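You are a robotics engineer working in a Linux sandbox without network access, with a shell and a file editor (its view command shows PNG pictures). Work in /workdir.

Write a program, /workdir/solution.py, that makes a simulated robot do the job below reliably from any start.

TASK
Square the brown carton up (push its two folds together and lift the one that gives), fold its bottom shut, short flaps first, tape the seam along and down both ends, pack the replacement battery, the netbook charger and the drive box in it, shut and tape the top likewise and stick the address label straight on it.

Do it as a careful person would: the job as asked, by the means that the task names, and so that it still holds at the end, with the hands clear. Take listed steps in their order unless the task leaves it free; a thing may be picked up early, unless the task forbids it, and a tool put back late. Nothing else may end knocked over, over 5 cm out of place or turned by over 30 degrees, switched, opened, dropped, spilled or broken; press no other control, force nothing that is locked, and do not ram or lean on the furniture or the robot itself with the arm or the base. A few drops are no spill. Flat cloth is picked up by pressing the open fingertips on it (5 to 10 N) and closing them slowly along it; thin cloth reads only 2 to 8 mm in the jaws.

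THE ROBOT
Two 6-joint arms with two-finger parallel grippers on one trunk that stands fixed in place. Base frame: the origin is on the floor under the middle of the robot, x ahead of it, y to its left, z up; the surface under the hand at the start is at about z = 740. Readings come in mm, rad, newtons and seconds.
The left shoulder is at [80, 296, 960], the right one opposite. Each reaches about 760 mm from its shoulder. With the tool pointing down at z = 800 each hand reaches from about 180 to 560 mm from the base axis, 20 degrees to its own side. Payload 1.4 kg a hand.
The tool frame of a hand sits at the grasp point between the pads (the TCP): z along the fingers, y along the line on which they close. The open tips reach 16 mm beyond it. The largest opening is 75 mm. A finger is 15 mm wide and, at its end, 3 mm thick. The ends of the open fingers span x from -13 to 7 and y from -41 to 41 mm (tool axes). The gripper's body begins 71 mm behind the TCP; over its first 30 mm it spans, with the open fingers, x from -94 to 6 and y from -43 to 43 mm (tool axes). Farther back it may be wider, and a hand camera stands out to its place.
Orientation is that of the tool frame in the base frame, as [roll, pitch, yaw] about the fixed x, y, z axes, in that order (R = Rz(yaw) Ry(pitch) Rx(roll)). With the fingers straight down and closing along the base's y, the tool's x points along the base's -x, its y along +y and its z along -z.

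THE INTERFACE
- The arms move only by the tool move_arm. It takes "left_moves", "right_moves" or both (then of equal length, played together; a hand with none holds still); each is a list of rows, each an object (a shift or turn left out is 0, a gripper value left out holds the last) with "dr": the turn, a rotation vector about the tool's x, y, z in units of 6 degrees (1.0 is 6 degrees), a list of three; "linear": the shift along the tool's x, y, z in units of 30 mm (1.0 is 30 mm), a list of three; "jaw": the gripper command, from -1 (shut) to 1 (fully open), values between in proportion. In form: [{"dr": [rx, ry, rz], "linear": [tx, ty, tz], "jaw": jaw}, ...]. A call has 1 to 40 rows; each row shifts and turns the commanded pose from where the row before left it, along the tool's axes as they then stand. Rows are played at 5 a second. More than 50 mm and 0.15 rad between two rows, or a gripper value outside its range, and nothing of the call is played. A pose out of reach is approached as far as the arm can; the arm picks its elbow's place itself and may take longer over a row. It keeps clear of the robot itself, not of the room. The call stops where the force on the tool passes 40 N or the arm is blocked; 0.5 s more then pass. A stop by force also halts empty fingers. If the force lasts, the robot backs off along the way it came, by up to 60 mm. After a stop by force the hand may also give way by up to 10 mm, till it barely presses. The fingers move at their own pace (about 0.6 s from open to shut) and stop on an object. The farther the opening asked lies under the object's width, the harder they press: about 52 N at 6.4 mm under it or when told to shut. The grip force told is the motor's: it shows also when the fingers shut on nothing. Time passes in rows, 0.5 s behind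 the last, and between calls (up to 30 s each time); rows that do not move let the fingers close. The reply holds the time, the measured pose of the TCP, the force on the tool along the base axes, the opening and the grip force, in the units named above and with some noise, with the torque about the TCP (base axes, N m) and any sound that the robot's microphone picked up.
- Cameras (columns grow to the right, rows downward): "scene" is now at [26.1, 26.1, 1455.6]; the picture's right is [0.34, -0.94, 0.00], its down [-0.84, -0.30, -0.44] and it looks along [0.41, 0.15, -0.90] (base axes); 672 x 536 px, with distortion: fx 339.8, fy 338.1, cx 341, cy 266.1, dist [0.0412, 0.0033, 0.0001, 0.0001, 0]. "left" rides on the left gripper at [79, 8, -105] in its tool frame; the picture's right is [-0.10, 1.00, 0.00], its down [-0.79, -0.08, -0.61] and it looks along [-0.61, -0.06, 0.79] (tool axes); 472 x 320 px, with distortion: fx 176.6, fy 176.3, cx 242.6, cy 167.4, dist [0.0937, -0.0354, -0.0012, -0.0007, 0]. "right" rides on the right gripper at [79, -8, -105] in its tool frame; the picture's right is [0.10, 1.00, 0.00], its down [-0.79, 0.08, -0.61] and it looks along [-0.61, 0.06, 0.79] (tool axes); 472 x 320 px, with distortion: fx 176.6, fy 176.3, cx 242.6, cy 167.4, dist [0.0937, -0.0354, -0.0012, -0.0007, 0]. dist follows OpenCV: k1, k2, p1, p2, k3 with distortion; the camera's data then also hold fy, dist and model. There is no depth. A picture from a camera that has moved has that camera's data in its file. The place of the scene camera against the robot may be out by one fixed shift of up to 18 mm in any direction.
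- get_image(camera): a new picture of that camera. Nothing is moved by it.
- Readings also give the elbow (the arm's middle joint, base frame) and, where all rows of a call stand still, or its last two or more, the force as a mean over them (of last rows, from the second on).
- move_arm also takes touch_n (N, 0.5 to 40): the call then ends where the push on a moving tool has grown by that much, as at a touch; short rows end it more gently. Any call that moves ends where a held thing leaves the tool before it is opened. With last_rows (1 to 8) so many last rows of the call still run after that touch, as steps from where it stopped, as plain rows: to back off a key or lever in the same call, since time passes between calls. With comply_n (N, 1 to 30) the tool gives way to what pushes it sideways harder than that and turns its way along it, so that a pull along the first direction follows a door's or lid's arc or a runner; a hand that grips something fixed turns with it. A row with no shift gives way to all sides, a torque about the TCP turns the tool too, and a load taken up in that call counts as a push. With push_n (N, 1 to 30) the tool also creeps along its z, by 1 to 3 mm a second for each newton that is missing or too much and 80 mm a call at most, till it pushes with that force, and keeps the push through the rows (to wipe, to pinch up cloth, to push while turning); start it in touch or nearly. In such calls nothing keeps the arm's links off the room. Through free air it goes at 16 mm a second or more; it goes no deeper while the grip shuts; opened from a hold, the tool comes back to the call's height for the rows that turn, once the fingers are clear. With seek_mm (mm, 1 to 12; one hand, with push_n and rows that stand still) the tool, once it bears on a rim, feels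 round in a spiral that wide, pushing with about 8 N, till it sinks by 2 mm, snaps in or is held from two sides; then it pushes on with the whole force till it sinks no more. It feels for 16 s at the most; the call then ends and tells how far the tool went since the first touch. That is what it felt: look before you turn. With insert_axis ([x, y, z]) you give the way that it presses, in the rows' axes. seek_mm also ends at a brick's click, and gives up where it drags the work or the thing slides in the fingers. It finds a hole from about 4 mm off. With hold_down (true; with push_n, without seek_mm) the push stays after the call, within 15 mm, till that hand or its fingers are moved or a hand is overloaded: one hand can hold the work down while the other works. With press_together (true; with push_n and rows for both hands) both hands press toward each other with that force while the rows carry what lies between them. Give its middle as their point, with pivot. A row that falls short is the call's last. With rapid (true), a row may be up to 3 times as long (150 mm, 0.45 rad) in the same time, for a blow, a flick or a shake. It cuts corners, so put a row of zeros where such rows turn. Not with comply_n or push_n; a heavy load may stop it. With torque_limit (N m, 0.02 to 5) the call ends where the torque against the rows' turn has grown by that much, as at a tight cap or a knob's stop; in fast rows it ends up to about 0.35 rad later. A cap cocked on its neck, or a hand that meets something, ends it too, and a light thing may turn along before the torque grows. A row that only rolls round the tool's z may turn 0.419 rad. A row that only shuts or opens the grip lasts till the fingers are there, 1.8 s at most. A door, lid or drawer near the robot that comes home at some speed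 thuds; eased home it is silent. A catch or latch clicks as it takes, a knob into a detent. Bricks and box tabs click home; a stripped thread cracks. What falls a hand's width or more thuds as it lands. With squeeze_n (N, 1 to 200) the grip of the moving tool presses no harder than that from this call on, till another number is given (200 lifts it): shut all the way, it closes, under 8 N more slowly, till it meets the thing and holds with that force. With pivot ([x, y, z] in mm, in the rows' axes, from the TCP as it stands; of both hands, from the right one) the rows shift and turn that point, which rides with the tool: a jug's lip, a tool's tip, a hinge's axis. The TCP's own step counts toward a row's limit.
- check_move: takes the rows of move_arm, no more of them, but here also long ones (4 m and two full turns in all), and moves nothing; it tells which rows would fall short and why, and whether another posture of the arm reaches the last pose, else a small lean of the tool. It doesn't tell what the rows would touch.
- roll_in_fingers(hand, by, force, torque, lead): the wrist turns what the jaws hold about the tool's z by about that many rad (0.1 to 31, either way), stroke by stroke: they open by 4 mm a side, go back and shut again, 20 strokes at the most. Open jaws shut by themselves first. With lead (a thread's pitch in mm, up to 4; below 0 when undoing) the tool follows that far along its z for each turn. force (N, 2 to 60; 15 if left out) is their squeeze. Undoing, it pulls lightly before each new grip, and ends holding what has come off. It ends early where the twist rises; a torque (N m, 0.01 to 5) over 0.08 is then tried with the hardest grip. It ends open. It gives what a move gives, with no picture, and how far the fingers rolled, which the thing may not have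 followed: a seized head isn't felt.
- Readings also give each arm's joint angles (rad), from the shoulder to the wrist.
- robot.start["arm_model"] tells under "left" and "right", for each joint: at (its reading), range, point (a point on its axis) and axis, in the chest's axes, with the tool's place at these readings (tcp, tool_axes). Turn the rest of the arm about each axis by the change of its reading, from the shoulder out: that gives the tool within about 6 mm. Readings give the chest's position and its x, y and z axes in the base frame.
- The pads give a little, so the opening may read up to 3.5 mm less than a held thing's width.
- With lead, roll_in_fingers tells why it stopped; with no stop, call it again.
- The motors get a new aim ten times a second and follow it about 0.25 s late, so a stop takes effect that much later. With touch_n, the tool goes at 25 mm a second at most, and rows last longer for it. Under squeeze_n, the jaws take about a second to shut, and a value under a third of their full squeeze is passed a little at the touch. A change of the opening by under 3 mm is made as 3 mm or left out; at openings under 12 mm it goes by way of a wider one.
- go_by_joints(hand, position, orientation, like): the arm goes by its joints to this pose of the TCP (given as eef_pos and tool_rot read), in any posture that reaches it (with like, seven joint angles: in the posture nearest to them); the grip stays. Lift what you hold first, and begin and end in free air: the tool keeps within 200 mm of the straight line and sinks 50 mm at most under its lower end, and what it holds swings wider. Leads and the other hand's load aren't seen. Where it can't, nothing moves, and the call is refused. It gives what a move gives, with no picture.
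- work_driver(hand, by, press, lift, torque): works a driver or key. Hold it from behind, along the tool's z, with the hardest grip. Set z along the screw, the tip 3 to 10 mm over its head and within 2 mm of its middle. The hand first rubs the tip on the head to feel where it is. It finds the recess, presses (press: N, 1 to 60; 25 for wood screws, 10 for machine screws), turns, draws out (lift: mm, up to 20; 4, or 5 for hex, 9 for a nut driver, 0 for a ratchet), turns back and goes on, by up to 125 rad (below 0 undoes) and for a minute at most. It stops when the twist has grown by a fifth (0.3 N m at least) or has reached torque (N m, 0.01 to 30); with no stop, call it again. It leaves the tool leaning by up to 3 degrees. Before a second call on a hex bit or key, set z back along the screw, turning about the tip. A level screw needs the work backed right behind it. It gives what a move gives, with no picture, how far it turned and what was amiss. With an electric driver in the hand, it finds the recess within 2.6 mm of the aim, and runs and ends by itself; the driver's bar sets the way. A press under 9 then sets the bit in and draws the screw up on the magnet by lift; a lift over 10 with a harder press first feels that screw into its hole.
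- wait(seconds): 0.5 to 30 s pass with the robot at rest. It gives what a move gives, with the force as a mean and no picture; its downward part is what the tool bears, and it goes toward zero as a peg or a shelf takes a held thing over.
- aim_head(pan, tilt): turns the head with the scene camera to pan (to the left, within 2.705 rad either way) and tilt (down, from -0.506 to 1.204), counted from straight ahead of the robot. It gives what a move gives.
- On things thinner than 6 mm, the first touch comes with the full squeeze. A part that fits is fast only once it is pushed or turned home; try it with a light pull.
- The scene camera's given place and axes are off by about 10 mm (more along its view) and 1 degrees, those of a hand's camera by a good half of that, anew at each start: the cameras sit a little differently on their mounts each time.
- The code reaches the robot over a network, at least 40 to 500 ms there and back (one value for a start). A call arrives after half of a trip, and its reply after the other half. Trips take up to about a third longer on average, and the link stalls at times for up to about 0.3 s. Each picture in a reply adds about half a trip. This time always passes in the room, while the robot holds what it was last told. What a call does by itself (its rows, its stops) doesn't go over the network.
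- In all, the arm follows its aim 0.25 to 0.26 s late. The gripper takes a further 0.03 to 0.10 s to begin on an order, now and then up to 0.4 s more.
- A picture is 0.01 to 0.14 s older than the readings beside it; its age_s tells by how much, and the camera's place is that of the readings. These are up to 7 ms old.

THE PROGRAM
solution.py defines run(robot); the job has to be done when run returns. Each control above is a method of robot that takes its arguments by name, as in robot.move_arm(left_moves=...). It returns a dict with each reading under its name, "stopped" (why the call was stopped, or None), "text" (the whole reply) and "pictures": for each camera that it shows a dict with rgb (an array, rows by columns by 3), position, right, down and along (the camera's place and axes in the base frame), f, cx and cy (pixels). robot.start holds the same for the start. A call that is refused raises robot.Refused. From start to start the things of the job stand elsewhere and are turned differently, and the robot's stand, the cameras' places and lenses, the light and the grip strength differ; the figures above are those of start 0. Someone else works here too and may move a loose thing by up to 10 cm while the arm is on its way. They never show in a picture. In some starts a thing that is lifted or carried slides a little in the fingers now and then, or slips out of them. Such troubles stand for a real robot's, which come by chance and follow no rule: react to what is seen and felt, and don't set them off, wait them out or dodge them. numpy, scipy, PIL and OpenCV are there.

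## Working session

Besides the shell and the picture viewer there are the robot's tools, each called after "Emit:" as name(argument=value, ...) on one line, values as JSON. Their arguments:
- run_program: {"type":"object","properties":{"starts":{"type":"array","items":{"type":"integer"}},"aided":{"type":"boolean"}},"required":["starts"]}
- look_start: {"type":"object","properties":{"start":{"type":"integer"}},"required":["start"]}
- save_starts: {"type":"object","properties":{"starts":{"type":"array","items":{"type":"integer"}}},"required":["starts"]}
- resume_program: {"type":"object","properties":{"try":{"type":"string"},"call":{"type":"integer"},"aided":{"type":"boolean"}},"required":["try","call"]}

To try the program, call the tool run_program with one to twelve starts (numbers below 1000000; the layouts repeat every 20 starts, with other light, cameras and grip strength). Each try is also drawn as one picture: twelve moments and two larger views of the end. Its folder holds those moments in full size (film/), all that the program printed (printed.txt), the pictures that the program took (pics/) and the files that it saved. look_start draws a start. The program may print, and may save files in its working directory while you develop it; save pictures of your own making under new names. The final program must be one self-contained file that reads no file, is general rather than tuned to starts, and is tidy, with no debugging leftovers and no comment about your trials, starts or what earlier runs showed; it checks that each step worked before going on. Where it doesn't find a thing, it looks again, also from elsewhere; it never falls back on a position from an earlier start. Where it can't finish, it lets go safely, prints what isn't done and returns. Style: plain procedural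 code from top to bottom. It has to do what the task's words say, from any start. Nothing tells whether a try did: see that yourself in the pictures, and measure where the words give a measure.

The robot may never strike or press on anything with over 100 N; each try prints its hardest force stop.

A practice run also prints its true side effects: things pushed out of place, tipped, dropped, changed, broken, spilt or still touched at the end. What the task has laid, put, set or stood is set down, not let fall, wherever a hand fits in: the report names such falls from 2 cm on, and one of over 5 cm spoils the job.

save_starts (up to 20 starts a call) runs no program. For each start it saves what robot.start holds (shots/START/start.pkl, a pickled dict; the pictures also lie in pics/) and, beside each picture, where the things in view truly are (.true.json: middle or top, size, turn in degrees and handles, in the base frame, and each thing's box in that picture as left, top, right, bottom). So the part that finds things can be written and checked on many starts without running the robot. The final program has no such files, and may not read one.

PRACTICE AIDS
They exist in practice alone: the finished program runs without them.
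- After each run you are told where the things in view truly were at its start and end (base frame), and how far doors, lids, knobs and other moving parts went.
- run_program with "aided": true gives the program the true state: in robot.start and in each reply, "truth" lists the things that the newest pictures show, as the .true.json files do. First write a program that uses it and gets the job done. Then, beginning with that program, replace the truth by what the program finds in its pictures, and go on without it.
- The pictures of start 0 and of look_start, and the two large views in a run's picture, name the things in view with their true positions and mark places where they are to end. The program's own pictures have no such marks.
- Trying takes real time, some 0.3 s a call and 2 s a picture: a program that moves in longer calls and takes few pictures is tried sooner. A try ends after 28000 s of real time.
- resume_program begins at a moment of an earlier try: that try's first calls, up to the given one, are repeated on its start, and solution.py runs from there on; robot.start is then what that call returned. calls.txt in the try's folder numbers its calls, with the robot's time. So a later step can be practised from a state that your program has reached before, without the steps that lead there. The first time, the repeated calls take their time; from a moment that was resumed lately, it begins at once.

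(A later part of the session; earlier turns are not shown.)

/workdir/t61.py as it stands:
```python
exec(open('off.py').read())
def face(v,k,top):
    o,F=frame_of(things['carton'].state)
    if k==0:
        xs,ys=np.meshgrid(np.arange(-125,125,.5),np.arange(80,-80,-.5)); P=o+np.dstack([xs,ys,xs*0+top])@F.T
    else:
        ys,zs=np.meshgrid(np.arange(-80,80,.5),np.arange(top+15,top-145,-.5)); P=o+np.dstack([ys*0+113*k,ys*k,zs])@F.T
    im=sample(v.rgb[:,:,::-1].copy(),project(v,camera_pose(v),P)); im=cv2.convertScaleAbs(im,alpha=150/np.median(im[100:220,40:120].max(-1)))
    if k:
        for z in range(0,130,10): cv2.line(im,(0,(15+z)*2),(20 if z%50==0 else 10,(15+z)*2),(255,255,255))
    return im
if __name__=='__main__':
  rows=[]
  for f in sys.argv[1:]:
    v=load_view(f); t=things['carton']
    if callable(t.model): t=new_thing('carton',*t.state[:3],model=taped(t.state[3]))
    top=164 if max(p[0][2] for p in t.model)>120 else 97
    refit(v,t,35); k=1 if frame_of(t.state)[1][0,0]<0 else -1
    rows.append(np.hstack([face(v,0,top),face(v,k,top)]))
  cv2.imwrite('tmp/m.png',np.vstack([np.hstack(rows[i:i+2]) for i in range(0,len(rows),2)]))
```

Emit:
run_program(starts=[217,218,219,220,221,222,223,224,228,230,231,234], aided=false)

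```text
start 217: the program ran to its end; ended at 2259 s after 968 calls; force stops 0; side effects: none; picture: runs/111_start217/film.png
truly, at the start (base frame, mm): brown carton middle [370.0, -80.0, 742.0], turned -90.0 degrees; replacement battery middle [327.0, 221.0, 749.0], turned 169.0 degrees; brown carton inside top [330.0, -80.0, 813.0], turned -90.0 degrees; netbook charger middle [532.0, -115.0, 754.0], turned 102.0 degrees; drive box middle [537.0, 171.0, 751.0], turned 152.0 degrees; address label middle [600.0, -240.0, 815.0], turned -90.0 degrees; brown carton back wall middle [370.0, -220.0, 751.0], turned to 178.0 degrees (shut 90.0, open 0.0); brown carton back bottom flap middle [289.0, -220.0, 751.0], turned to 0.0 degrees (shut 90.0, open 0.0); brown carton back top flap middle [451.0, -220.0, 751.0], turned to 0.0 degrees (shut 90.0, open 0.0); brown carton front bottom flap middle [289.0, -80.0, 742.0], turned to 0.0 degrees (shut 90.0, open 0.0); brown carton left wall middle [370.0, -40.0, 748.0], turned to 2.0 degrees (shut 90.0, open 0.0); brown carton left bottom flap middle [293.0, -40.0, 748.0], turned to 0.0 degrees (shut 90.0, open 0.0); brown carton front top flap middle [451.0, -80.0, 742.0], turned to 0.0 degrees (shut 90.0, open 0.0); brown carton left top flap middle [447.0, -40.0, 748.0], turned to 0.0 degrees (shut 90.0, open 0.0); red tape gun middle [414.0, -456.0, 769.0], turned 10.0 degrees; label feeder middle [626.0, -240.0, 777.0], turned -90.0 degrees
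truly, at the end (base frame, mm): brown carton middle [452.0, 131.0, 787.0], turned -19.0 degrees; address label middle [422.0, 45.0, 835.0], turned -109.0 degrees; folded blue t-shirt middle [363.0, -780.0, 771.0], turned -89.0 degrees; red tape gun middle [409.0, -459.0, 769.0], turned 9.0 degrees
truly, parts that move: brown carton back wall turns from 90 (shut) to 0 (open) degrees: 178 at the start, 45 to 178 on the way, 92 at the end; brown carton back bottom flap turns from 90 (shut) to 0 (open) degrees: 0 at the start, -5.8 to 90.3 on the way, 90 at the end; brown carton back top flap turns from 90 (shut) to 0 (open) degrees: 0 at the start, -6 to 90.4 on the way, 90.3 at the end; brown carton front bottom flap turns from 90 (shut) to 0 (open) degrees: 0 at the start, -3.7 to 90.4 on the way, 90 at the end; brown carton left wall turns from 90 (shut) to 0 (open) degrees: 2 at the start, 2 to 135 on the way, 88 at the end; brown carton left bottom flap turns from 90 (shut) to 0 (open) degrees: 0 at the start, 0 to 150.2 on the way, 89.7 at the end; brown carton front top flap turns from 90 (shut) to 0 (open) degrees: 0 at the start, -0.4 to 90.3 on the way, 90.2 at the end; brown carton left top flap turns from 90 (shut) to 0 (open) degrees: 0 at the start, -6.1 to 146.8 on the way, 90 at the end
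The carton is packed, taped and labelled.

start 218: the program ran to its end; ended at 2477 s after 1107 calls; force stops 0; side effects: none; picture: runs/111_start218/film.png
truly, at the start (base frame, mm): brown carton middle [379.0, -128.0, 742.0], turned -85.0 degrees; replacement battery middle [358.0, 147.0, 749.0], turned 107.0 degrees; brown carton inside top [339.0, -132.0, 813.0], turned -85.0 degrees; netbook charger middle [515.0, 52.0, 754.0], turned -170.0 degrees; drive box middle [621.0, -40.0, 751.0], turned -24.0 degrees; address label middle [668.0, -279.0, 815.0], turned -112.0 degrees; brown carton back wall middle [391.0, -268.0, 751.0], turned to 178.0 degrees (shut 90.0, open 0.0); brown carton back bottom flap middle [310.0, -275.0, 751.0], turned to 0.0 degrees (shut 90.0, open 0.0); brown carton back top flap middle [472.0, -261.0, 751.0], turned to 0.0 degrees (shut 90.0, open 0.0); brown carton front bottom flap middle [298.0, -135.0, 742.0], turned to 0.0 degrees (shut 90.0, open 0.0); brown carton left wall middle [375.0, -88.0, 748.0], turned to 2.0 degrees (shut 90.0, open 0.0); brown carton front top flap middle [460.0, -121.0, 742.0], turned to 0.0 degrees (shut 90.0, open 0.0); brown carton left bottom flap middle [298.0, -95.0, 748.0], turned to 0.0 degrees (shut 90.0, open 0.0); brown carton left top flap middle [453.0, -82.0, 748.0], turned to 0.0 degrees (shut 90.0, open 0.0); red tape gun middle [485.0, -521.0, 769.0], turned 18.0 degrees; label feeder middle [692.0, -289.0, 777.0], turned -112.0 degrees
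truly, at the end (base frame, mm): brown carton middle [446.0, 153.0, 787.0], turned -16.0 degrees; address label middle [426.0, 60.0, 835.0], turned -106.0 degrees; red tape gun middle [491.0, -520.0, 769.0], turned 19.0 degrees
truly, parts that move: brown carton back wall turns from 90 (shut) to 0 (open) degrees: 178 at the start, 45 to 178 on the way, 91.8 at the end; brown carton back bottom flap turns from 90 (shut) to 0 (open) degrees: 0 at the start, -11.7 to 90.4 on the way, 90 at the end; brown carton back top flap turns from 90 (shut) to 0 (open) degrees: 0 at the start, -6 to 90.4 on the way, 90.3 at the end; brown carton front bottom flap turns from 90 (shut) to 0 (open) degrees: 0 at the start, -3.3 to 90.4 on the way, 90 at the end; brown carton left wall turns from 90 (shut) to 0 (open) degrees: 2 at the start, 2 to 135 on the way, 88.2 at the end; brown carton front top flap turns from 90 (shut) to 0 (open) degrees: 0 at the start, -1 to 90.3 on the way, 90.2 at the end; brown carton left bottom flap turns from 90 (shut) to 0 (open) degrees: 0 at the start, -1.4 to 150.8 on the way, 89.7 at the end; brown carton left top flap turns from 90 (shut) to 0 (open) degrees: 0 at the start, -5 to 146.9 on the way, 89.9 at the end
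Trouble: the battery slipped out of the hand
The carton is packed, taped and labelled.

start 219: the program ran to its end; ended at 2488 s after 1008 calls; force stops 0; side effects: none; picture: runs/111_start219/film.png
truly, at the start (base frame, mm): brown carton middle [392.0, -122.0, 742.0], turned -81.0 degrees; replacement battery middle [401.0, 237.0, 749.0], turned -82.0 degrees; brown carton inside top [353.0, -128.0, 813.0], turned -81.0 degrees; netbook charger middle [274.0, 152.0, 754.0], turned 131.0 degrees; drive box middle [547.0, 57.0, 751.0], turned 140.0 degrees; address label middle [567.0, -260.0, 815.0], turned -86.0 degrees; brown carton back bottom flap middle [334.0, -273.0, 751.0], turned to 0.0 degrees (shut 90.0, open 0.0); brown carton back wall middle [414.0, -260.0, 751.0], turned to 178.0 degrees (shut 90.0, open 0.0); brown carton front bottom flap middle [312.0, -134.0, 742.0], turned to 0.0 degrees (shut 90.0, open 0.0); brown carton back top flap middle [494.0, -247.0, 751.0], turned to 0.0 degrees (shut 90.0, open 0.0); brown carton left bottom flap middle [309.0, -94.0, 748.0], turned to 0.0 degrees (shut 90.0, open 0.0); brown carton left wall middle [386.0, -82.0, 748.0], turned to 2.0 degrees (shut 90.0, open 0.0); brown carton front top flap middle [472.0, -109.0, 742.0], turned to 0.0 degrees (shut 90.0, open 0.0); brown carton left top flap middle [462.0, -70.0, 748.0], turned to 0.0 degrees (shut 90.0, open 0.0); label feeder middle [593.0, -258.0, 777.0], turned -86.0 degrees; red tape gun middle [431.0, -497.0, 769.0], turned 11.0 degrees
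truly, at the end (base frame, mm): brown carton middle [442.0, 182.0, 787.0], turned -12.0 degrees; address label middle [426.0, 89.0, 835.0], turned -103.0 degrees; red tape gun middle [429.0, -499.0, 769.0], turned 10.0 degrees; folded blue t-shirt middle [363.0, -780.0, 771.0], turned -89.0 degrees; folded grey t-shirt middle [355.0, -788.0, 750.0], turned -91.0 degrees
truly, parts that move: brown carton back bottom flap turns from 90 (shut) to 0 (open) degrees: 0 at the start, -11.1 to 90.4 on the way, 90 at the end; brown carton back wall turns from 90 (shut) to 0 (open) degrees: 178 at the start, 45 to 178 on the way, 91.1 at the end; brown carton front bottom flap turns from 90 (shut) to 0 (open) degrees: 0 at the start, 0 to 90.4 on the way, 90 at the end; brown carton back top flap turns from 90 (shut) to 0 (open) degrees: 0 at the start, -8.2 to 90.4 on the way, 90.3 at the end; brown carton left bottom flap turns from 90 (shut) to 0 (open) degrees: 0 at the start, -0.6 to 151.4 on the way, 89.7 at the end; brown carton left wall turns from 90 (shut) to 0 (open) degrees: 2 at the start, 2 to 135 on the way, 88.9 at the end; brown carton front top flap turns from 90 (shut) to 0 (open) degrees: 0 at the start, -0.7 to 90.3 on the way, 90.2 at the end; brown carton left top flap turns from 90 (shut) to 0 (open) degrees: 0 at the start, -1.8 to 146.7 on the way, 90 at the end
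The carton is packed, taped and labelled.

start 220: the program ran to its end; ended at 2027 s after 915 calls; force stops 0; side effects: none; picture: runs/111_start220/film.png
truly, at the start (base frame, mm): brown carton middle [264.0, 34.0, 742.0], turned -82.0 degrees; replacement battery middle [210.0, 329.0, 749.0], turned 90.0 degrees; brown carton inside top [225.0, 28.0, 813.0], turned -82.0 degrees; netbook charger middle [510.0, 138.0, 754.0], turned -58.0 degrees; drive box middle [352.0, 397.0, 751.0], turned 164.0 degrees; address label middle [607.0, -85.0, 815.0], turned -101.0 degrees; brown carton back wall middle [284.0, -105.0, 751.0], turned to 178.0 degrees (shut 90.0, open 0.0); brown carton back bottom flap middle [203.0, -116.0, 751.0], turned to 0.0 degrees (shut 90.0, open 0.0); brown carton back top flap middle [364.0, -93.0, 751.0], turned to 0.0 degrees (shut 90.0, open 0.0); brown carton left wall middle [259.0, 74.0, 748.0], turned to 2.0 degrees (shut 90.0, open 0.0); brown carton front bottom flap middle [184.0, 22.0, 742.0], turned to 0.0 degrees (shut 90.0, open 0.0); brown carton front top flap middle [345.0, 45.0, 742.0], turned to 0.0 degrees (shut 90.0, open 0.0); brown carton left bottom flap middle [182.0, 63.0, 748.0], turned to 0.0 degrees (shut 90.0, open 0.0); brown carton left top flap middle [335.0, 85.0, 748.0], turned to 0.0 degrees (shut 90.0, open 0.0); red tape gun middle [401.0, -272.0, 769.0], turned 11.0 degrees; label feeder middle [633.0, -89.0, 777.0], turned -101.0 degrees
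truly, at the end (base frame, mm): brown carton middle [409.0, 15.0, 787.0], turned 164.0 degrees; address label middle [426.0, 111.0, 835.0], turned -107.0 degrees; folded blue t-shirt middle [313.0, -630.0, 771.0], turned -89.0 degrees; folded grey t-shirt middle [305.0, -638.0, 750.0], turned -91.0 degrees
truly, parts that move: brown carton back wall turns from 90 (shut) to 0 (open) degrees: 178 at the start, 45 to 178 on the way, 92 at the end; brown carton back bottom flap turns from 90 (shut) to 0 (open) degrees: 0 at the start, -12.3 to 90.4 on the way, 90 at the end; brown carton back top flap turns from 90 (shut) to 0 (open) degrees: 0 at the start, -11.3 to 90.4 on the way, 90.3 at the end; brown carton left wall turns from 90 (shut) to 0 (open) degrees: 2 at the start, 2 to 135 on the way, 88 at the end; brown carton front bottom flap turns from 90 (shut) to 0 (open) degrees: 0 at the start, -1.9 to 90.4 on the way, 90 at the end; brown carton front top flap turns from 90 (shut) to 0 (open) degrees: 0 at the start, -1.1 to 90.3 on the way, 90.2 at the end; brown carton left bottom flap turns from 90 (shut) to 0 (open) degrees: 0 at the start, -2.6 to 149.4 on the way, 89.7 at the end; brown carton left top flap turns from 90 (shut) to 0 (open) degrees: 0 at the start, -3.3 to 146.7 on the way, 90.1 at the end
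The carton is packed, taped and labelled.

start 221: the program ran to its end; ended at 2281 s after 1039 calls; force stops 0; side effects: none; picture: runs/111_start221/film.png
truly, at the start (base frame, mm): brown carton middle [499.0, 41.0, 742.0], turned -82.0 degrees; replacement battery middle [592.0, 375.0, 749.0], turned 123.0 degrees; brown carton inside top [459.0, 36.0, 813.0], turned -82.0 degrees; netbook charger middle [398.0, 332.0, 754.0], turned -49.0 degrees; drive box middle [472.0, 218.0, 751.0], turned -6.0 degrees; address label middle [715.0, -131.0, 815.0], turned -69.0 degrees; brown carton back bottom flap middle [437.0, -108.0, 751.0], turned to 0.0 degrees (shut 90.0, open 0.0); brown carton front bottom flap middle [418.0, 31.0, 742.0], turned to 0.0 degrees (shut 90.0, open 0.0); brown carton left bottom flap middle [417.0, 71.0, 748.0], turned to 0.0 degrees (shut 90.0, open 0.0); brown carton back wall middle [517.0, -97.0, 751.0], turned to 178.0 degrees (shut 90.0, open 0.0); brown carton left wall middle [493.0, 81.0, 748.0], turned to 2.0 degrees (shut 90.0, open 0.0); brown carton left top flap middle [570.0, 91.0, 748.0], turned to 0.0 degrees (shut 90.0, open 0.0); brown carton back top flap middle [598.0, -87.0, 751.0], turned to 0.0 degrees (shut 90.0, open 0.0); brown carton front top flap middle [579.0, 52.0, 742.0], turned to 0.0 degrees (shut 90.0, open 0.0); red tape gun middle [571.0, -328.0, 769.0], turned -7.0 degrees; carton leaflet middle [791.0, 201.0, 873.0], turned -86.0 degrees
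truly, at the end (base frame, mm): brown carton middle [450.0, 53.0, 787.0], turned 170.0 degrees; address label middle [463.0, 106.0, 835.0], turned -100.0 degrees; folded blue t-shirt middle [463.0, -630.0, 771.0], turned -89.0 degrees
truly, parts that move: brown carton back bottom flap turns from 90 (shut) to 0 (open) degrees: 0 at the start, -13.1 to 90.3 on the way, 90 at the end; brown carton front bottom flap turns from 90 (shut) to 0 (open) degrees: 0 at the start, -0.5 to 90.4 on the way, 90 at the end; brown carton left bottom flap turns from 90 (shut) to 0 (open) degrees: 0 at the start, -0.1 to 149.8 on the way, 89.7 at the end; brown carton back wall turns from 90 (shut) to 0 (open) degrees: 178 at the start, 45 to 178 on the way, 91.9 at the end; brown carton left wall turns from 90 (shut) to 0 (open) degrees: 2 at the start, 2 to 135 on the way, 88.2 at the end; brown carton left top flap turns from 90 (shut) to 0 (open) degrees: 0 at the start, -1.5 to 146.7 on the way, 90 at the end; brown carton back top flap turns from 90 (shut) to 0 (open) degrees: 0 at the start, -8.5 to 90.3 on the way, 90.2 at the end; brown carton front top flap turns from 90 (shut) to 0 (open) degrees: 0 at the start, -2 to 90.4 on the way, 90.3 at the end
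Trouble: the tape gun ran off its way
The carton is packed, taped and labelled.

start 222: the program ran to its end; ended at 2178 s after 955 calls; force stops 0; side effects: none; picture: runs/111_start222/film.png
truly, at the start (base frame, mm): brown carton middle [312.0, -74.0, 742.0], turned -90.0 degrees; replacement battery middle [327.0, 268.0, 749.0], turned -34.0 degrees; brown carton inside top [272.0, -74.0, 813.0], turned -90.0 degrees; netbook charger middle [259.0, 147.0, 754.0], turned 160.0 degrees; drive box middle [487.0, 159.0, 751.0], turned 113.0 degrees; address label middle [514.0, -215.0, 815.0], turned -71.0 degrees; brown carton back top flap middle [394.0, -213.0, 751.0], turned to 0.0 degrees (shut 90.0, open 0.0); brown carton back wall middle [313.0, -213.0, 751.0], turned to 178.0 degrees (shut 90.0, open 0.0); brown carton front top flap middle [393.0, -73.0, 742.0], turned to 0.0 degrees (shut 90.0, open 0.0); brown carton back bottom flap middle [231.0, -214.0, 751.0], turned to 0.0 degrees (shut 90.0, open 0.0); brown carton left top flap middle [389.0, -33.0, 748.0], turned to 0.0 degrees (shut 90.0, open 0.0); brown carton left wall middle [311.0, -33.0, 748.0], turned to 2.0 degrees (shut 90.0, open 0.0); label feeder middle [539.0, -207.0, 777.0], turned -71.0 degrees; brown carton left bottom flap middle [234.0, -34.0, 748.0], turned to 0.0 degrees (shut 90.0, open 0.0); brown carton front bottom flap middle [230.0, -74.0, 742.0], turned to 0.0 degrees (shut 90.0, open 0.0); red tape gun middle [432.0, -443.0, 769.0], turned -7.0 degrees
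truly, at the end (base frame, mm): brown carton middle [392.0, 3.0, 787.0], turned 167.0 degrees; address label middle [411.0, 57.0, 835.0], turned -103.0 degrees; folded blue t-shirt middle [313.0, -730.0, 771.0], turned -89.0 degrees; folded grey t-shirt middle [305.0, -738.0, 750.0], turned -91.0 degrees; red tape gun middle [429.0, -444.0, 769.0], turned -7.0 degrees
truly, parts that move: brown carton back top flap turns from 90 (shut) to 0 (open) degrees: 0 at the start, -8.9 to 90.4 on the way, 90.2 at the end; brown carton back wall turns from 90 (shut) to 0 (open) degrees: 178 at the start, 45 to 178 on the way, 91.9 at the end; brown carton front top flap turns from 90 (shut) to 0 (open) degrees: 0 at the start, -2 to 90.3 on the way, 90.3 at the end; brown carton back bottom flap turns from 90 (shut) to 0 (open) degrees: 0 at the start, -10.4 to 90.3 on the way, 90 at the end; brown carton left top flap turns from 90 (shut) to 0 (open) degrees: 0 at the start, -3.6 to 146.7 on the way, 90 at the end; brown carton left wall turns from 90 (shut) to 0 (open) degrees: 2 at the start, 2 to 135 on the way, 88.2 at the end; brown carton left bottom flap turns from 90 (shut) to 0 (open) degrees: 0 at the start, -0.5 to 150.8 on the way, 89.7 at the end; brown carton front bottom flap turns from 90 (shut) to 0 (open) degrees: 0 at the start, 0 to 90.4 on the way, 90 at the end
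Trouble: a long flap did not go down
The carton is packed, taped and labelled.

start 223: the program ran to its end; ended at 2105 s after 937 calls; force stops 0; side effects: none; picture: runs/111_start223/film.png
truly, at the start (base frame, mm): brown carton middle [420.0, -30.0, 742.0], turned -90.0 degrees; replacement battery middle [490.0, 289.0, 749.0], turned -27.0 degrees; brown carton inside top [380.0, -30.0, 813.0], turned -90.0 degrees; netbook charger middle [488.0, 151.0, 754.0], turned -9.0 degrees; drive box middle [614.0, 28.0, 751.0], turned 123.0 degrees; address label middle [650.0, -190.0, 815.0], turned -90.0 degrees; brown carton left bottom flap middle [343.0, 10.0, 748.0], turned to 0.0 degrees (shut 90.0, open 0.0); brown carton left wall middle [420.0, 10.0, 748.0], turned to 2.0 degrees (shut 90.0, open 0.0); brown carton front bottom flap middle [339.0, -30.0, 742.0], turned to 0.0 degrees (shut 90.0, open 0.0); red tape gun middle [464.0, -406.0, 769.0], turned 10.0 degrees; brown carton left top flap middle [497.0, 10.0, 748.0], turned to 0.0 degrees (shut 90.0, open 0.0); brown carton right bottom flap middle [343.0, -210.0, 744.0], turned to -0.0 degrees (shut 90.0, open 0.0); brown carton back bottom flap middle [339.0, -170.0, 751.0], turned to 0.0 degrees (shut 90.0, open 0.0); folded blue t-shirt middle [413.0, -730.0, 771.0], turned -89.0 degrees; brown carton right wall middle [420.0, -210.0, 744.0], turned to 2.0 degrees (shut 90.0, open 0.0); brown carton front top flap middle [501.0, -30.0, 742.0], turned to 0.0 degrees (shut 90.0, open 0.0)
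truly, at the end (base frame, mm): brown carton middle [439.0, 150.0, 787.0], turned -15.0 degrees; address label middle [420.0, 59.0, 835.0], turned -104.0 degrees; folded blue t-shirt middle [413.0, -730.0, 771.0], turned -89.0 degrees
truly, parts that move: brown carton left bottom flap turns from 90 (shut) to 0 (open) degrees: 0 at the start, 0 to 150.3 on the way, 89.7 at the end; brown carton left wall turns from 90 (shut) to 0 (open) degrees: 2 at the start, 2 to 135 on the way, 88.1 at the end; brown carton front bottom flap turns from 90 (shut) to 0 (open) degrees: 0 at the start, -3.9 to 90.4 on the way, 90 at the end; brown carton left top flap turns from 90 (shut) to 0 (open) degrees: 0 at the start, -1.4 to 146.7 on the way, 90 at the end; brown carton right bottom flap turns from 90 (shut) to 0 (open) degrees: -0 at the start, -2 to 148.5 on the way, 89.7 at the end; brown carton back bottom flap turns from 90 (shut) to 0 (open) degrees: 0 at the start, -10.8 to 90.4 on the way, 90 at the end; brown carton right wall turns from 90 (shut) to 0 (open) degrees: 2 at the start, 2 to 135 on the way, 88.1 at the end; brown carton front top flap turns from 90 (shut) to 0 (open) degrees: 0 at the start, -1 to 90.3 on the way, 90.2 at the end
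The carton is packed, taped and labelled.

start 224: the program ran to its end; ended at 2284 s after 1025 calls; force stops 0; side effects: none; picture: runs/111_start224/film.png
truly, at the start (base frame, mm): brown carton middle [258.0, -77.0, 742.0], turned -65.0 degrees; replacement battery middle [287.0, 257.0, 749.0], turned -142.0 degrees; brown carton inside top [222.0, -94.0, 813.0], turned -65.0 degrees; netbook charger middle [301.0, 116.0, 754.0], turned -121.0 degrees; drive box middle [479.0, 121.0, 751.0], turned -20.0 degrees; address label middle [578.0, -246.0, 815.0], turned -94.0 degrees; brown carton back wall middle [318.0, -203.0, 751.0], turned to 178.0 degrees (shut 90.0, open 0.0); brown carton left top flap middle [311.0, -7.0, 748.0], turned to 0.0 degrees (shut 90.0, open 0.0); brown carton back top flap middle [391.0, -168.0, 751.0], turned to 0.0 degrees (shut 90.0, open 0.0); brown carton front top flap middle [331.0, -42.0, 742.0], turned to 0.0 degrees (shut 90.0, open 0.0); brown carton left wall middle [241.0, -40.0, 748.0], turned to 2.0 degrees (shut 90.0, open 0.0); brown carton back bottom flap middle [244.0, -238.0, 751.0], turned to 0.0 degrees (shut 90.0, open 0.0); brown carton front bottom flap middle [184.0, -111.0, 742.0], turned to 0.0 degrees (shut 90.0, open 0.0); brown carton left bottom flap middle [171.0, -74.0, 748.0], turned to 0.0 degrees (shut 90.0, open 0.0); label feeder middle [604.0, -248.0, 777.0], turned -94.0 degrees; carton leaflet middle [709.0, 70.0, 873.0], turned -90.0 degrees
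truly, at the end (base frame, mm): brown carton middle [399.0, 16.0, 787.0], turned 164.0 degrees; address label middle [410.0, 62.0, 835.0], turned -107.0 degrees; folded blue t-shirt middle [313.0, -780.0, 771.0], turned -89.0 degrees; red tape gun middle [437.0, -469.0, 769.0], turned -3.0 degrees
truly, parts that move: brown carton back wall turns from 90 (shut) to 0 (open) degrees: 178 at the start, 45 to 178 on the way, 91.9 at the end; brown carton left top flap turns from 90 (shut) to 0 (open) degrees: 0 at the start, -2.9 to 146.7 on the way, 90 at the end; brown carton back top flap turns from 90 (shut) to 0 (open) degrees: 0 at the start, -7.9 to 90.3 on the way, 90.2 at the end; brown carton front top flap turns from 90 (shut) to 0 (open) degrees: 0 at the start, -1.8 to 90.3 on the way, 90.3 at the end; brown carton left wall turns from 90 (shut) to 0 (open) degrees: 2 at the start, 2 to 135 on the way, 88.1 at the end; brown carton back bottom flap turns from 90 (shut) to 0 (open) degrees: 0 at the start, -10.2 to 90.3 on the way, 90 at the end; brown carton front bottom flap turns from 90 (shut) to 0 (open) degrees: 0 at the start, -0.8 to 90.4 on the way, 90 at the end; brown carton left bottom flap turns from 90 (shut) to 0 (open) degrees: 0 at the start, 0 to 149.9 on the way, 89.7 at the end
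The carton is packed, taped and labelled.

start 228: the program ran to its end; ended at 2049 s after 934 calls; force stops 0; side effects: none; picture: runs/111_start228/film.png
truly, at the start (base frame, mm): brown carton middle [313.0, -17.0, 742.0], turned -113.0 degrees; replacement battery middle [404.0, 261.0, 749.0], turned 4.0 degrees; brown carton inside top [277.0, -1.0, 813.0], turned -113.0 degrees; netbook charger middle [545.0, 170.0, 754.0], turned 39.0 degrees; drive box middle [316.0, 173.0, 751.0], turned -10.0 degrees; address label middle [574.0, -155.0, 815.0], turned -109.0 degrees; brown carton back wall middle [258.0, -145.0, 751.0], turned to 178.0 degrees (shut 90.0, open 0.0); brown carton back bottom flap middle [183.0, -113.0, 751.0], turned to 0.0 degrees (shut 90.0, open 0.0); brown carton front bottom flap middle [239.0, 15.0, 742.0], turned to 0.0 degrees (shut 90.0, open 0.0); brown carton left wall middle [329.0, 20.0, 748.0], turned to 2.0 degrees (shut 90.0, open 0.0); brown carton left bottom flap middle [258.0, 51.0, 748.0], turned to 0.0 degrees (shut 90.0, open 0.0); brown carton back top flap middle [332.0, -178.0, 751.0], turned to 0.0 degrees (shut 90.0, open 0.0); brown carton front top flap middle [388.0, -49.0, 742.0], turned to 0.0 degrees (shut 90.0, open 0.0); brown carton left top flap middle [400.0, -11.0, 748.0], turned to 0.0 degrees (shut 90.0, open 0.0); carton leaflet middle [709.0, 170.0, 873.0], turned -90.0 degrees; label feeder middle [599.0, -163.0, 777.0], turned -109.0 degrees
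truly, at the end (base frame, mm): brown carton middle [418.0, 51.0, 787.0], turned 168.0 degrees; address label middle [424.0, 110.0, 835.0], turned -101.0 degrees; folded blue t-shirt middle [313.0, -680.0, 771.0], turned -89.0 degrees; folded grey t-shirt middle [305.0, -688.0, 750.0], turned -91.0 degrees
truly, parts that move: brown carton back wall turns from 90 (shut) to 0 (open) degrees: 178 at the start, 45 to 178 on the way, 91.1 at the end; brown carton back bottom flap turns from 90 (shut) to 0 (open) degrees: 0 at the start, -13.4 to 90.4 on the way, 90 at the end; brown carton front bottom flap turns from 90 (shut) to 0 (open) degrees: 0 at the start, -1.5 to 90.4 on the way, 90 at the end; brown carton left wall turns from 90 (shut) to 0 (open) degrees: 2 at the start, 2 to 135 on the way, 88.9 at the end; brown carton left bottom flap turns from 90 (shut) to 0 (open) degrees: 0 at the start, -1.1 to 149.3 on the way, 89.7 at the end; brown carton back top flap turns from 90 (shut) to 0 (open) degrees: 0 at the start, -11.9 to 90.4 on the way, 90.3 at the end; brown carton front top flap turns from 90 (shut) to 0 (open) degrees: 0 at the start, -1.5 to 90.3 on the way, 90.2 at the end; brown carton left top flap turns from 90 (shut) to 0 (open) degrees: 0 at the start, 0 to 146.6 on the way, 90 at the end
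The carton is packed, taped and labelled.

start 230: the program ran to its end; ended at 2202 s after 965 calls; force stops 0; side effects: none; picture: runs/111_start230/film.png
truly, at the start (base frame, mm): brown carton middle [390.0, 67.0, 742.0], turned -78.0 degrees; replacement battery middle [450.0, 335.0, 749.0], turned -80.0 degrees; brown carton inside top [352.0, 58.0, 813.0], turned -78.0 degrees; netbook charger middle [314.0, 295.0, 754.0], turned 126.0 degrees; drive box middle [581.0, 272.0, 751.0], turned -164.0 degrees; address label middle [601.0, -11.0, 815.0], turned -78.0 degrees; brown carton back bottom flap middle [341.0, -87.0, 751.0], turned to 0.0 degrees (shut 90.0, open 0.0); brown carton front bottom flap middle [311.0, 49.0, 742.0], turned to 0.0 degrees (shut 90.0, open 0.0); brown carton left bottom flap middle [306.0, 89.0, 748.0], turned to 0.0 degrees (shut 90.0, open 0.0); brown carton back wall middle [420.0, -70.0, 751.0], turned to 178.0 degrees (shut 90.0, open 0.0); brown carton left wall middle [382.0, 106.0, 748.0], turned to 2.0 degrees (shut 90.0, open 0.0); brown carton left top flap middle [457.0, 123.0, 748.0], turned to 0.0 degrees (shut 90.0, open 0.0); brown carton back top flap middle [500.0, -52.0, 751.0], turned to 0.0 degrees (shut 90.0, open 0.0); brown carton front top flap middle [470.0, 84.0, 742.0], turned to 0.0 degrees (shut 90.0, open 0.0); label feeder middle [626.0, -5.0, 777.0], turned -78.0 degrees; red tape gun middle [541.0, -311.0, 769.0], turned -10.0 degrees
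truly, at the end (base frame, mm): brown carton middle [423.0, 190.0, 787.0], turned -6.0 degrees; address label middle [414.0, 106.0, 835.0], turned -96.0 degrees; folded blue t-shirt middle [413.0, -630.0, 771.0], turned -89.0 degrees; folded grey t-shirt middle [405.0, -638.0, 750.0], turned -91.0 degrees
truly, parts that move: brown carton back bottom flap turns from 90 (shut) to 0 (open) degrees: 0 at the start, -14.3 to 90.4 on the way, 90 at the end; brown carton front bottom flap turns from 90 (shut) to 0 (open) degrees: 0 at the start, -1.1 to 90.4 on the way, 90 at the end; brown carton left bottom flap turns from 90 (shut) to 0 (open) degrees: 0 at the start, -1.5 to 148.7 on the way, 89.7 at the end; brown carton back wall turns from 90 (shut) to 0 (open) degrees: 178 at the start, 45 to 178 on the way, 92 at the end; brown carton left wall turns from 90 (shut) to 0 (open) degrees: 2 at the start, 2 to 135 on the way, 88 at the end; brown carton left top flap turns from 90 (shut) to 0 (open) degrees: 0 at the start, -2.7 to 146.8 on the way, 90 at the end; brown carton back top flap turns from 90 (shut) to 0 (open) degrees: 0 at the start, -14.1 to 90.4 on the way, 90.3 at the end; brown carton front top flap turns from 90 (shut) to 0 (open) degrees: 0 at the start, -0.2 to 90.3 on the way, 90.3 at the end
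The carton is packed, taped and labelled.

start 231: the program ran to its end; ended at 2427 s after 1096 calls; force stops 0; side effects: none; picture: runs/111_start231/film.png
truly, at the start (base frame, mm): brown carton middle [479.0, -156.0, 742.0], turned -94.0 degrees; replacement battery middle [404.0, 262.0, 749.0], turned -84.0 degrees; brown carton inside top [440.0, -153.0, 813.0], turned -94.0 degrees; netbook charger middle [456.0, 55.0, 754.0], turned -30.0 degrees; drive box middle [546.0, 187.0, 751.0], turned 164.0 degrees; address label middle [663.0, -297.0, 815.0], turned -96.0 degrees; brown carton front bottom flap middle [398.0, -150.0, 742.0], turned to 0.0 degrees (shut 90.0, open 0.0); brown carton left bottom flap middle [404.0, -111.0, 748.0], turned to 0.0 degrees (shut 90.0, open 0.0); brown carton back bottom flap middle [389.0, -290.0, 751.0], turned to 0.0 degrees (shut 90.0, open 0.0); brown carton left wall middle [482.0, -116.0, 748.0], turned to 2.0 degrees (shut 90.0, open 0.0); brown carton back wall middle [470.0, -295.0, 751.0], turned to 178.0 degrees (shut 90.0, open 0.0); brown carton left top flap middle [559.0, -120.0, 748.0], turned to 0.0 degrees (shut 90.0, open 0.0); brown carton front top flap middle [560.0, -161.0, 742.0], turned to 0.0 degrees (shut 90.0, open 0.0); brown carton back top flap middle [551.0, -300.0, 751.0], turned to 0.0 degrees (shut 90.0, open 0.0); label feeder middle [689.0, -300.0, 777.0], turned -96.0 degrees; red tape gun middle [517.0, -503.0, 769.0], turned 7.0 degrees
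truly, at the end (base frame, mm): brown carton middle [408.0, 157.0, 787.0], turned -1.0 degrees; address label middle [410.0, 61.0, 835.0], turned -91.0 degrees
truly, parts that move: brown carton front bottom flap turns from 90 (shut) to 0 (open) degrees: 0 at the start, -3.2 to 90.4 on the way, 90 at the end; brown carton left bottom flap turns from 90 (shut) to 0 (open) degrees: 0 at the start, -1 to 150.3 on the way, 89.7 at the end; brown carton back bottom flap turns from 90 (shut) to 0 (open) degrees: 0 at the start, -10.7 to 90.3 on the way, 90 at the end; brown carton left wall turns from 90 (shut) to 0 (open) degrees: 2 at the start, 2 to 135 on the way, 89.3 at the end; brown carton back wall turns from 90 (shut) to 0 (open) degrees: 178 at the start, 45 to 178 on the way, 90.7 at the end; brown carton left top flap turns from 90 (shut) to 0 (open) degrees: 0 at the start, -13 to 137.1 on the way, 90 at the end; brown carton front top flap turns from 90 (shut) to 0 (open) degrees: 0 at the start, -1.2 to 90.3 on the way, 90.2 at the end; brown carton back top flap turns from 90 (shut) to 0 (open) degrees: 0 at the start, -6.7 to 90.4 on the way, 90.3 at the end
Trouble: the hand does not get past the carton's flaps
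The carton is packed, taped and labelled.

start 234: the program ran to its end; ended at 2114 s after 930 calls; force stops 0; side effects: none; picture: runs/111_start234/film.png
truly, at the start (base frame, mm): brown carton middle [320.0, 70.0, 742.0], turned -90.0 degrees; replacement battery middle [511.0, 298.0, 749.0], turned -144.0 degrees; brown carton inside top [280.0, 70.0, 813.0], turned -90.0 degrees; netbook charger middle [235.0, 308.0, 754.0], turned 162.0 degrees; drive box middle [510.0, 169.0, 751.0], turned -165.0 degrees; address label middle [550.0, -90.0, 815.0], turned -90.0 degrees; brown carton back bottom flap middle [239.0, -70.0, 751.0], turned to 0.0 degrees (shut 90.0, open 0.0); brown carton back wall middle [320.0, -70.0, 751.0], turned to 178.0 degrees (shut 90.0, open 0.0); brown carton back top flap middle [401.0, -70.0, 751.0], turned to 0.0 degrees (shut 90.0, open 0.0); brown carton front bottom flap middle [239.0, 70.0, 742.0], turned to 0.0 degrees (shut 90.0, open 0.0); brown carton left bottom flap middle [243.0, 110.0, 748.0], turned to 0.0 degrees (shut 90.0, open 0.0); brown carton left wall middle [320.0, 110.0, 748.0], turned to 2.0 degrees (shut 90.0, open 0.0); brown carton left top flap middle [397.0, 110.0, 748.0], turned to 0.0 degrees (shut 90.0, open 0.0); brown carton front top flap middle [401.0, 70.0, 742.0], turned to 0.0 degrees (shut 90.0, open 0.0); red tape gun middle [364.0, -306.0, 769.0], turned 10.0 degrees; label feeder middle [576.0, -90.0, 777.0], turned -90.0 degrees
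truly, at the end (base frame, mm): brown carton middle [425.0, 21.0, 787.0], turned 168.0 degrees; address label middle [434.0, 75.0, 836.0], turned -102.0 degrees; folded blue t-shirt middle [313.0, -630.0, 771.0], turned -89.0 degrees; folded grey t-shirt middle [305.0, -638.0, 750.0], turned -91.0 degrees
truly, parts that move: brown carton back bottom flap turns from 90 (shut) to 0 (open) degrees: 0 at the start, -13.2 to 90.4 on the way, 90 at the end; brown carton back wall turns from 90 (shut) to 0 (open) degrees: 178 at the start, 45 to 178 on the way, 90.4 at the end; brown carton back top flap turns from 90 (shut) to 0 (open) degrees: 0 at the start, -11.1 to 90.3 on the way, 90.2 at the end; brown carton front bottom flap turns from 90 (shut) to 0 (open) degrees: 0 at the start, -1.2 to 90.4 on the way, 90 at the end; brown carton left bottom flap turns from 90 (shut) to 0 (open) degrees: 0 at the start, -4.6 to 150.1 on the way, 89.7 at the end; brown carton left wall turns from 90 (shut) to 0 (open) degrees: 2 at the start, 2 to 135 on the way, 89.6 at the end; brown carton left top flap turns from 90 (shut) to 0 (open) degrees: 0 at the start, -7.1 to 146.7 on the way, 90 at the end; brown carton front top flap turns from 90 (shut) to 0 (open) degrees: 0 at the start, -1.9 to 90.4 on the way, 90.3 at the end
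The carton is packed, taped and labelled.
```

```bash
cd /workdir && export OMP_NUM_THREADS=1 OPENBLAS_NUM_THREADS=1 && cp solution.py final_111.py && timeout 560 python t98.py 111; ls -la tmp/m1.png tmp/m2.png tmp/m3.png; for s in 217 218 219 220 221 222 223 224 228 230 231 234; do echo "== $s: $(cat runs/111_start$s/printed.txt | tr '\n' '|')"; done; ls runs/111_start231
```

```text
  [0] refit carton scene 0.25 [415. -10. 167.]
  [0] refit carton scene 0.46 [434.5  65.1 159. ]
  [0] refit carton scene 0.26 [415. -10. 167.]
  [0] refit carton scene 0.31 [415. -10. 167.]
  [0] refit carton scene 0.40 [415. 110. 167.]
  [0] refit carton scene 0.26 [415. -10. 167.]
  [0] refit carton scene 0.53 [414.6  70.1 164.3]
  [0] refit carton scene 0.28 [415. -10. 167.]
  [0] refit carton scene 0.44 [434.1 138.6 167.5]
  [0] refit carton scene 0.42 [408.5 -10.4 170.7]
  [0] refit carton scene 0.58 [446.2 132.1 167.9]
  [0] refit carton scene 0.27 [415. -10. 167.]
  [0] refit carton scene 0.31 [415. 110. 167.]
  [0] refit carton scene 0.26 [415. -10. 167.]
  [0] refit carton scene 0.47 [400.5  76.3 163.1]
  [0] refit carton scene 0.30 [415. -10. 167.]
  [0] refit carton scene 0.50 [448.8 118.1 168.6]
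  [0] refit carton scene 0.32 [415. -10. 167.]
  [0] refit carton scene 0.47 [432.7 116.6 168.6]
  [0] refit carton scene 0.19 [415. -10. 167.]
  [0] refit carton scene 0.47 [430.5  80.  160.7]
  [0] refit carton scene 0.22 [415. -10. 167.]
  [0] refit carton scene 0.55 [422.1  75.6 166.6]
  [0] refit carton scene 0.26 [415. -10. 167.]
  [0] refit carton scene 0.55 [418.3  94.2 168.2]
  [0] refit carton scene 0.25 [415. -10. 167.]
  [0] refit carton scene 0.23 [415. -10. 167.]
  [0] refit carton scene 0.55 [414.3  69.  164. ]
  [0] refit carton scene 0.29 [415. -10. 167.]
  [0] refit carton scene 0.22 [415. -10. 167.]
  [0] refit carton scene 0.39 [415. 110. 167.]
  [0] refit carton scene 0.26 [415. -10. 167.]
  [0] refit carton scene 0.59 [437.   98.4 167.4]
  [0] refit carton scene 0.23 [415. -10. 167.]
  [0] refit carton scene 0.42 [406.8 121.3 171.5]
  [0] refit carton scene 0.22 [415. -10. 167.]
  [0] refit carton scene 0.45 [408.4 120.6 174. ]
  [0] refit carton scene 0.25 [415. -10. 167.]
  [0] refit carton scene 0.27 [415. 110. 167.]
  [0] refit carton scene 0.47 [376.   17.6 176.1]
  [0] refit carton scene 0.57 [424.6  66.7 178.8]
  [0] refit carton scene 0.24 [415. -10. 167.]
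  [0] refit carton scene 0.50 [445.1 112.7 173.5]
  [0] refit carton scene 0.35 [415. -10. 167.]
  [0] refit carton scene 0.45 [448.6 104.9 169.4]
-rw-r--r-- 1 agent agent 1184447 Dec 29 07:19 tmp/m1.png
-rw-r--r-- 1 agent agent 1303667 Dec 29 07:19 tmp/m2.png
-rw-r--r-- 1 agent agent 1776507 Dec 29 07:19 tmp/m3.png
== 217: The carton is packed, taped and labelled.|
== 218: Trouble: the battery slipped out of the hand|The carton is packed, taped and labelled.|
== 219: The carton is packed, taped and labelled.|
== 220: The carton is packed, taped and labelled.|
== 221: Trouble: the tape gun ran off its way|The carton is packed, taped and labelled.|
== 222: Trouble: a long flap did not go down|The carton is packed, taped and labelled.|
== 223: The carton is packed, taped and labelled.|
== 224: The carton is packed, taped and labelled.|
== 228: The carton is packed, taped and labelled.|
== 230: The carton is packed, taped and labelled.|
== 231: Trouble: the hand does not get past the carton's flaps|The carton is packed, taped and labelled.|
== 234: The carton is packed, taped and labelled.|
calls.txt
film
film.png
pics
printed.txt
solution.py
```

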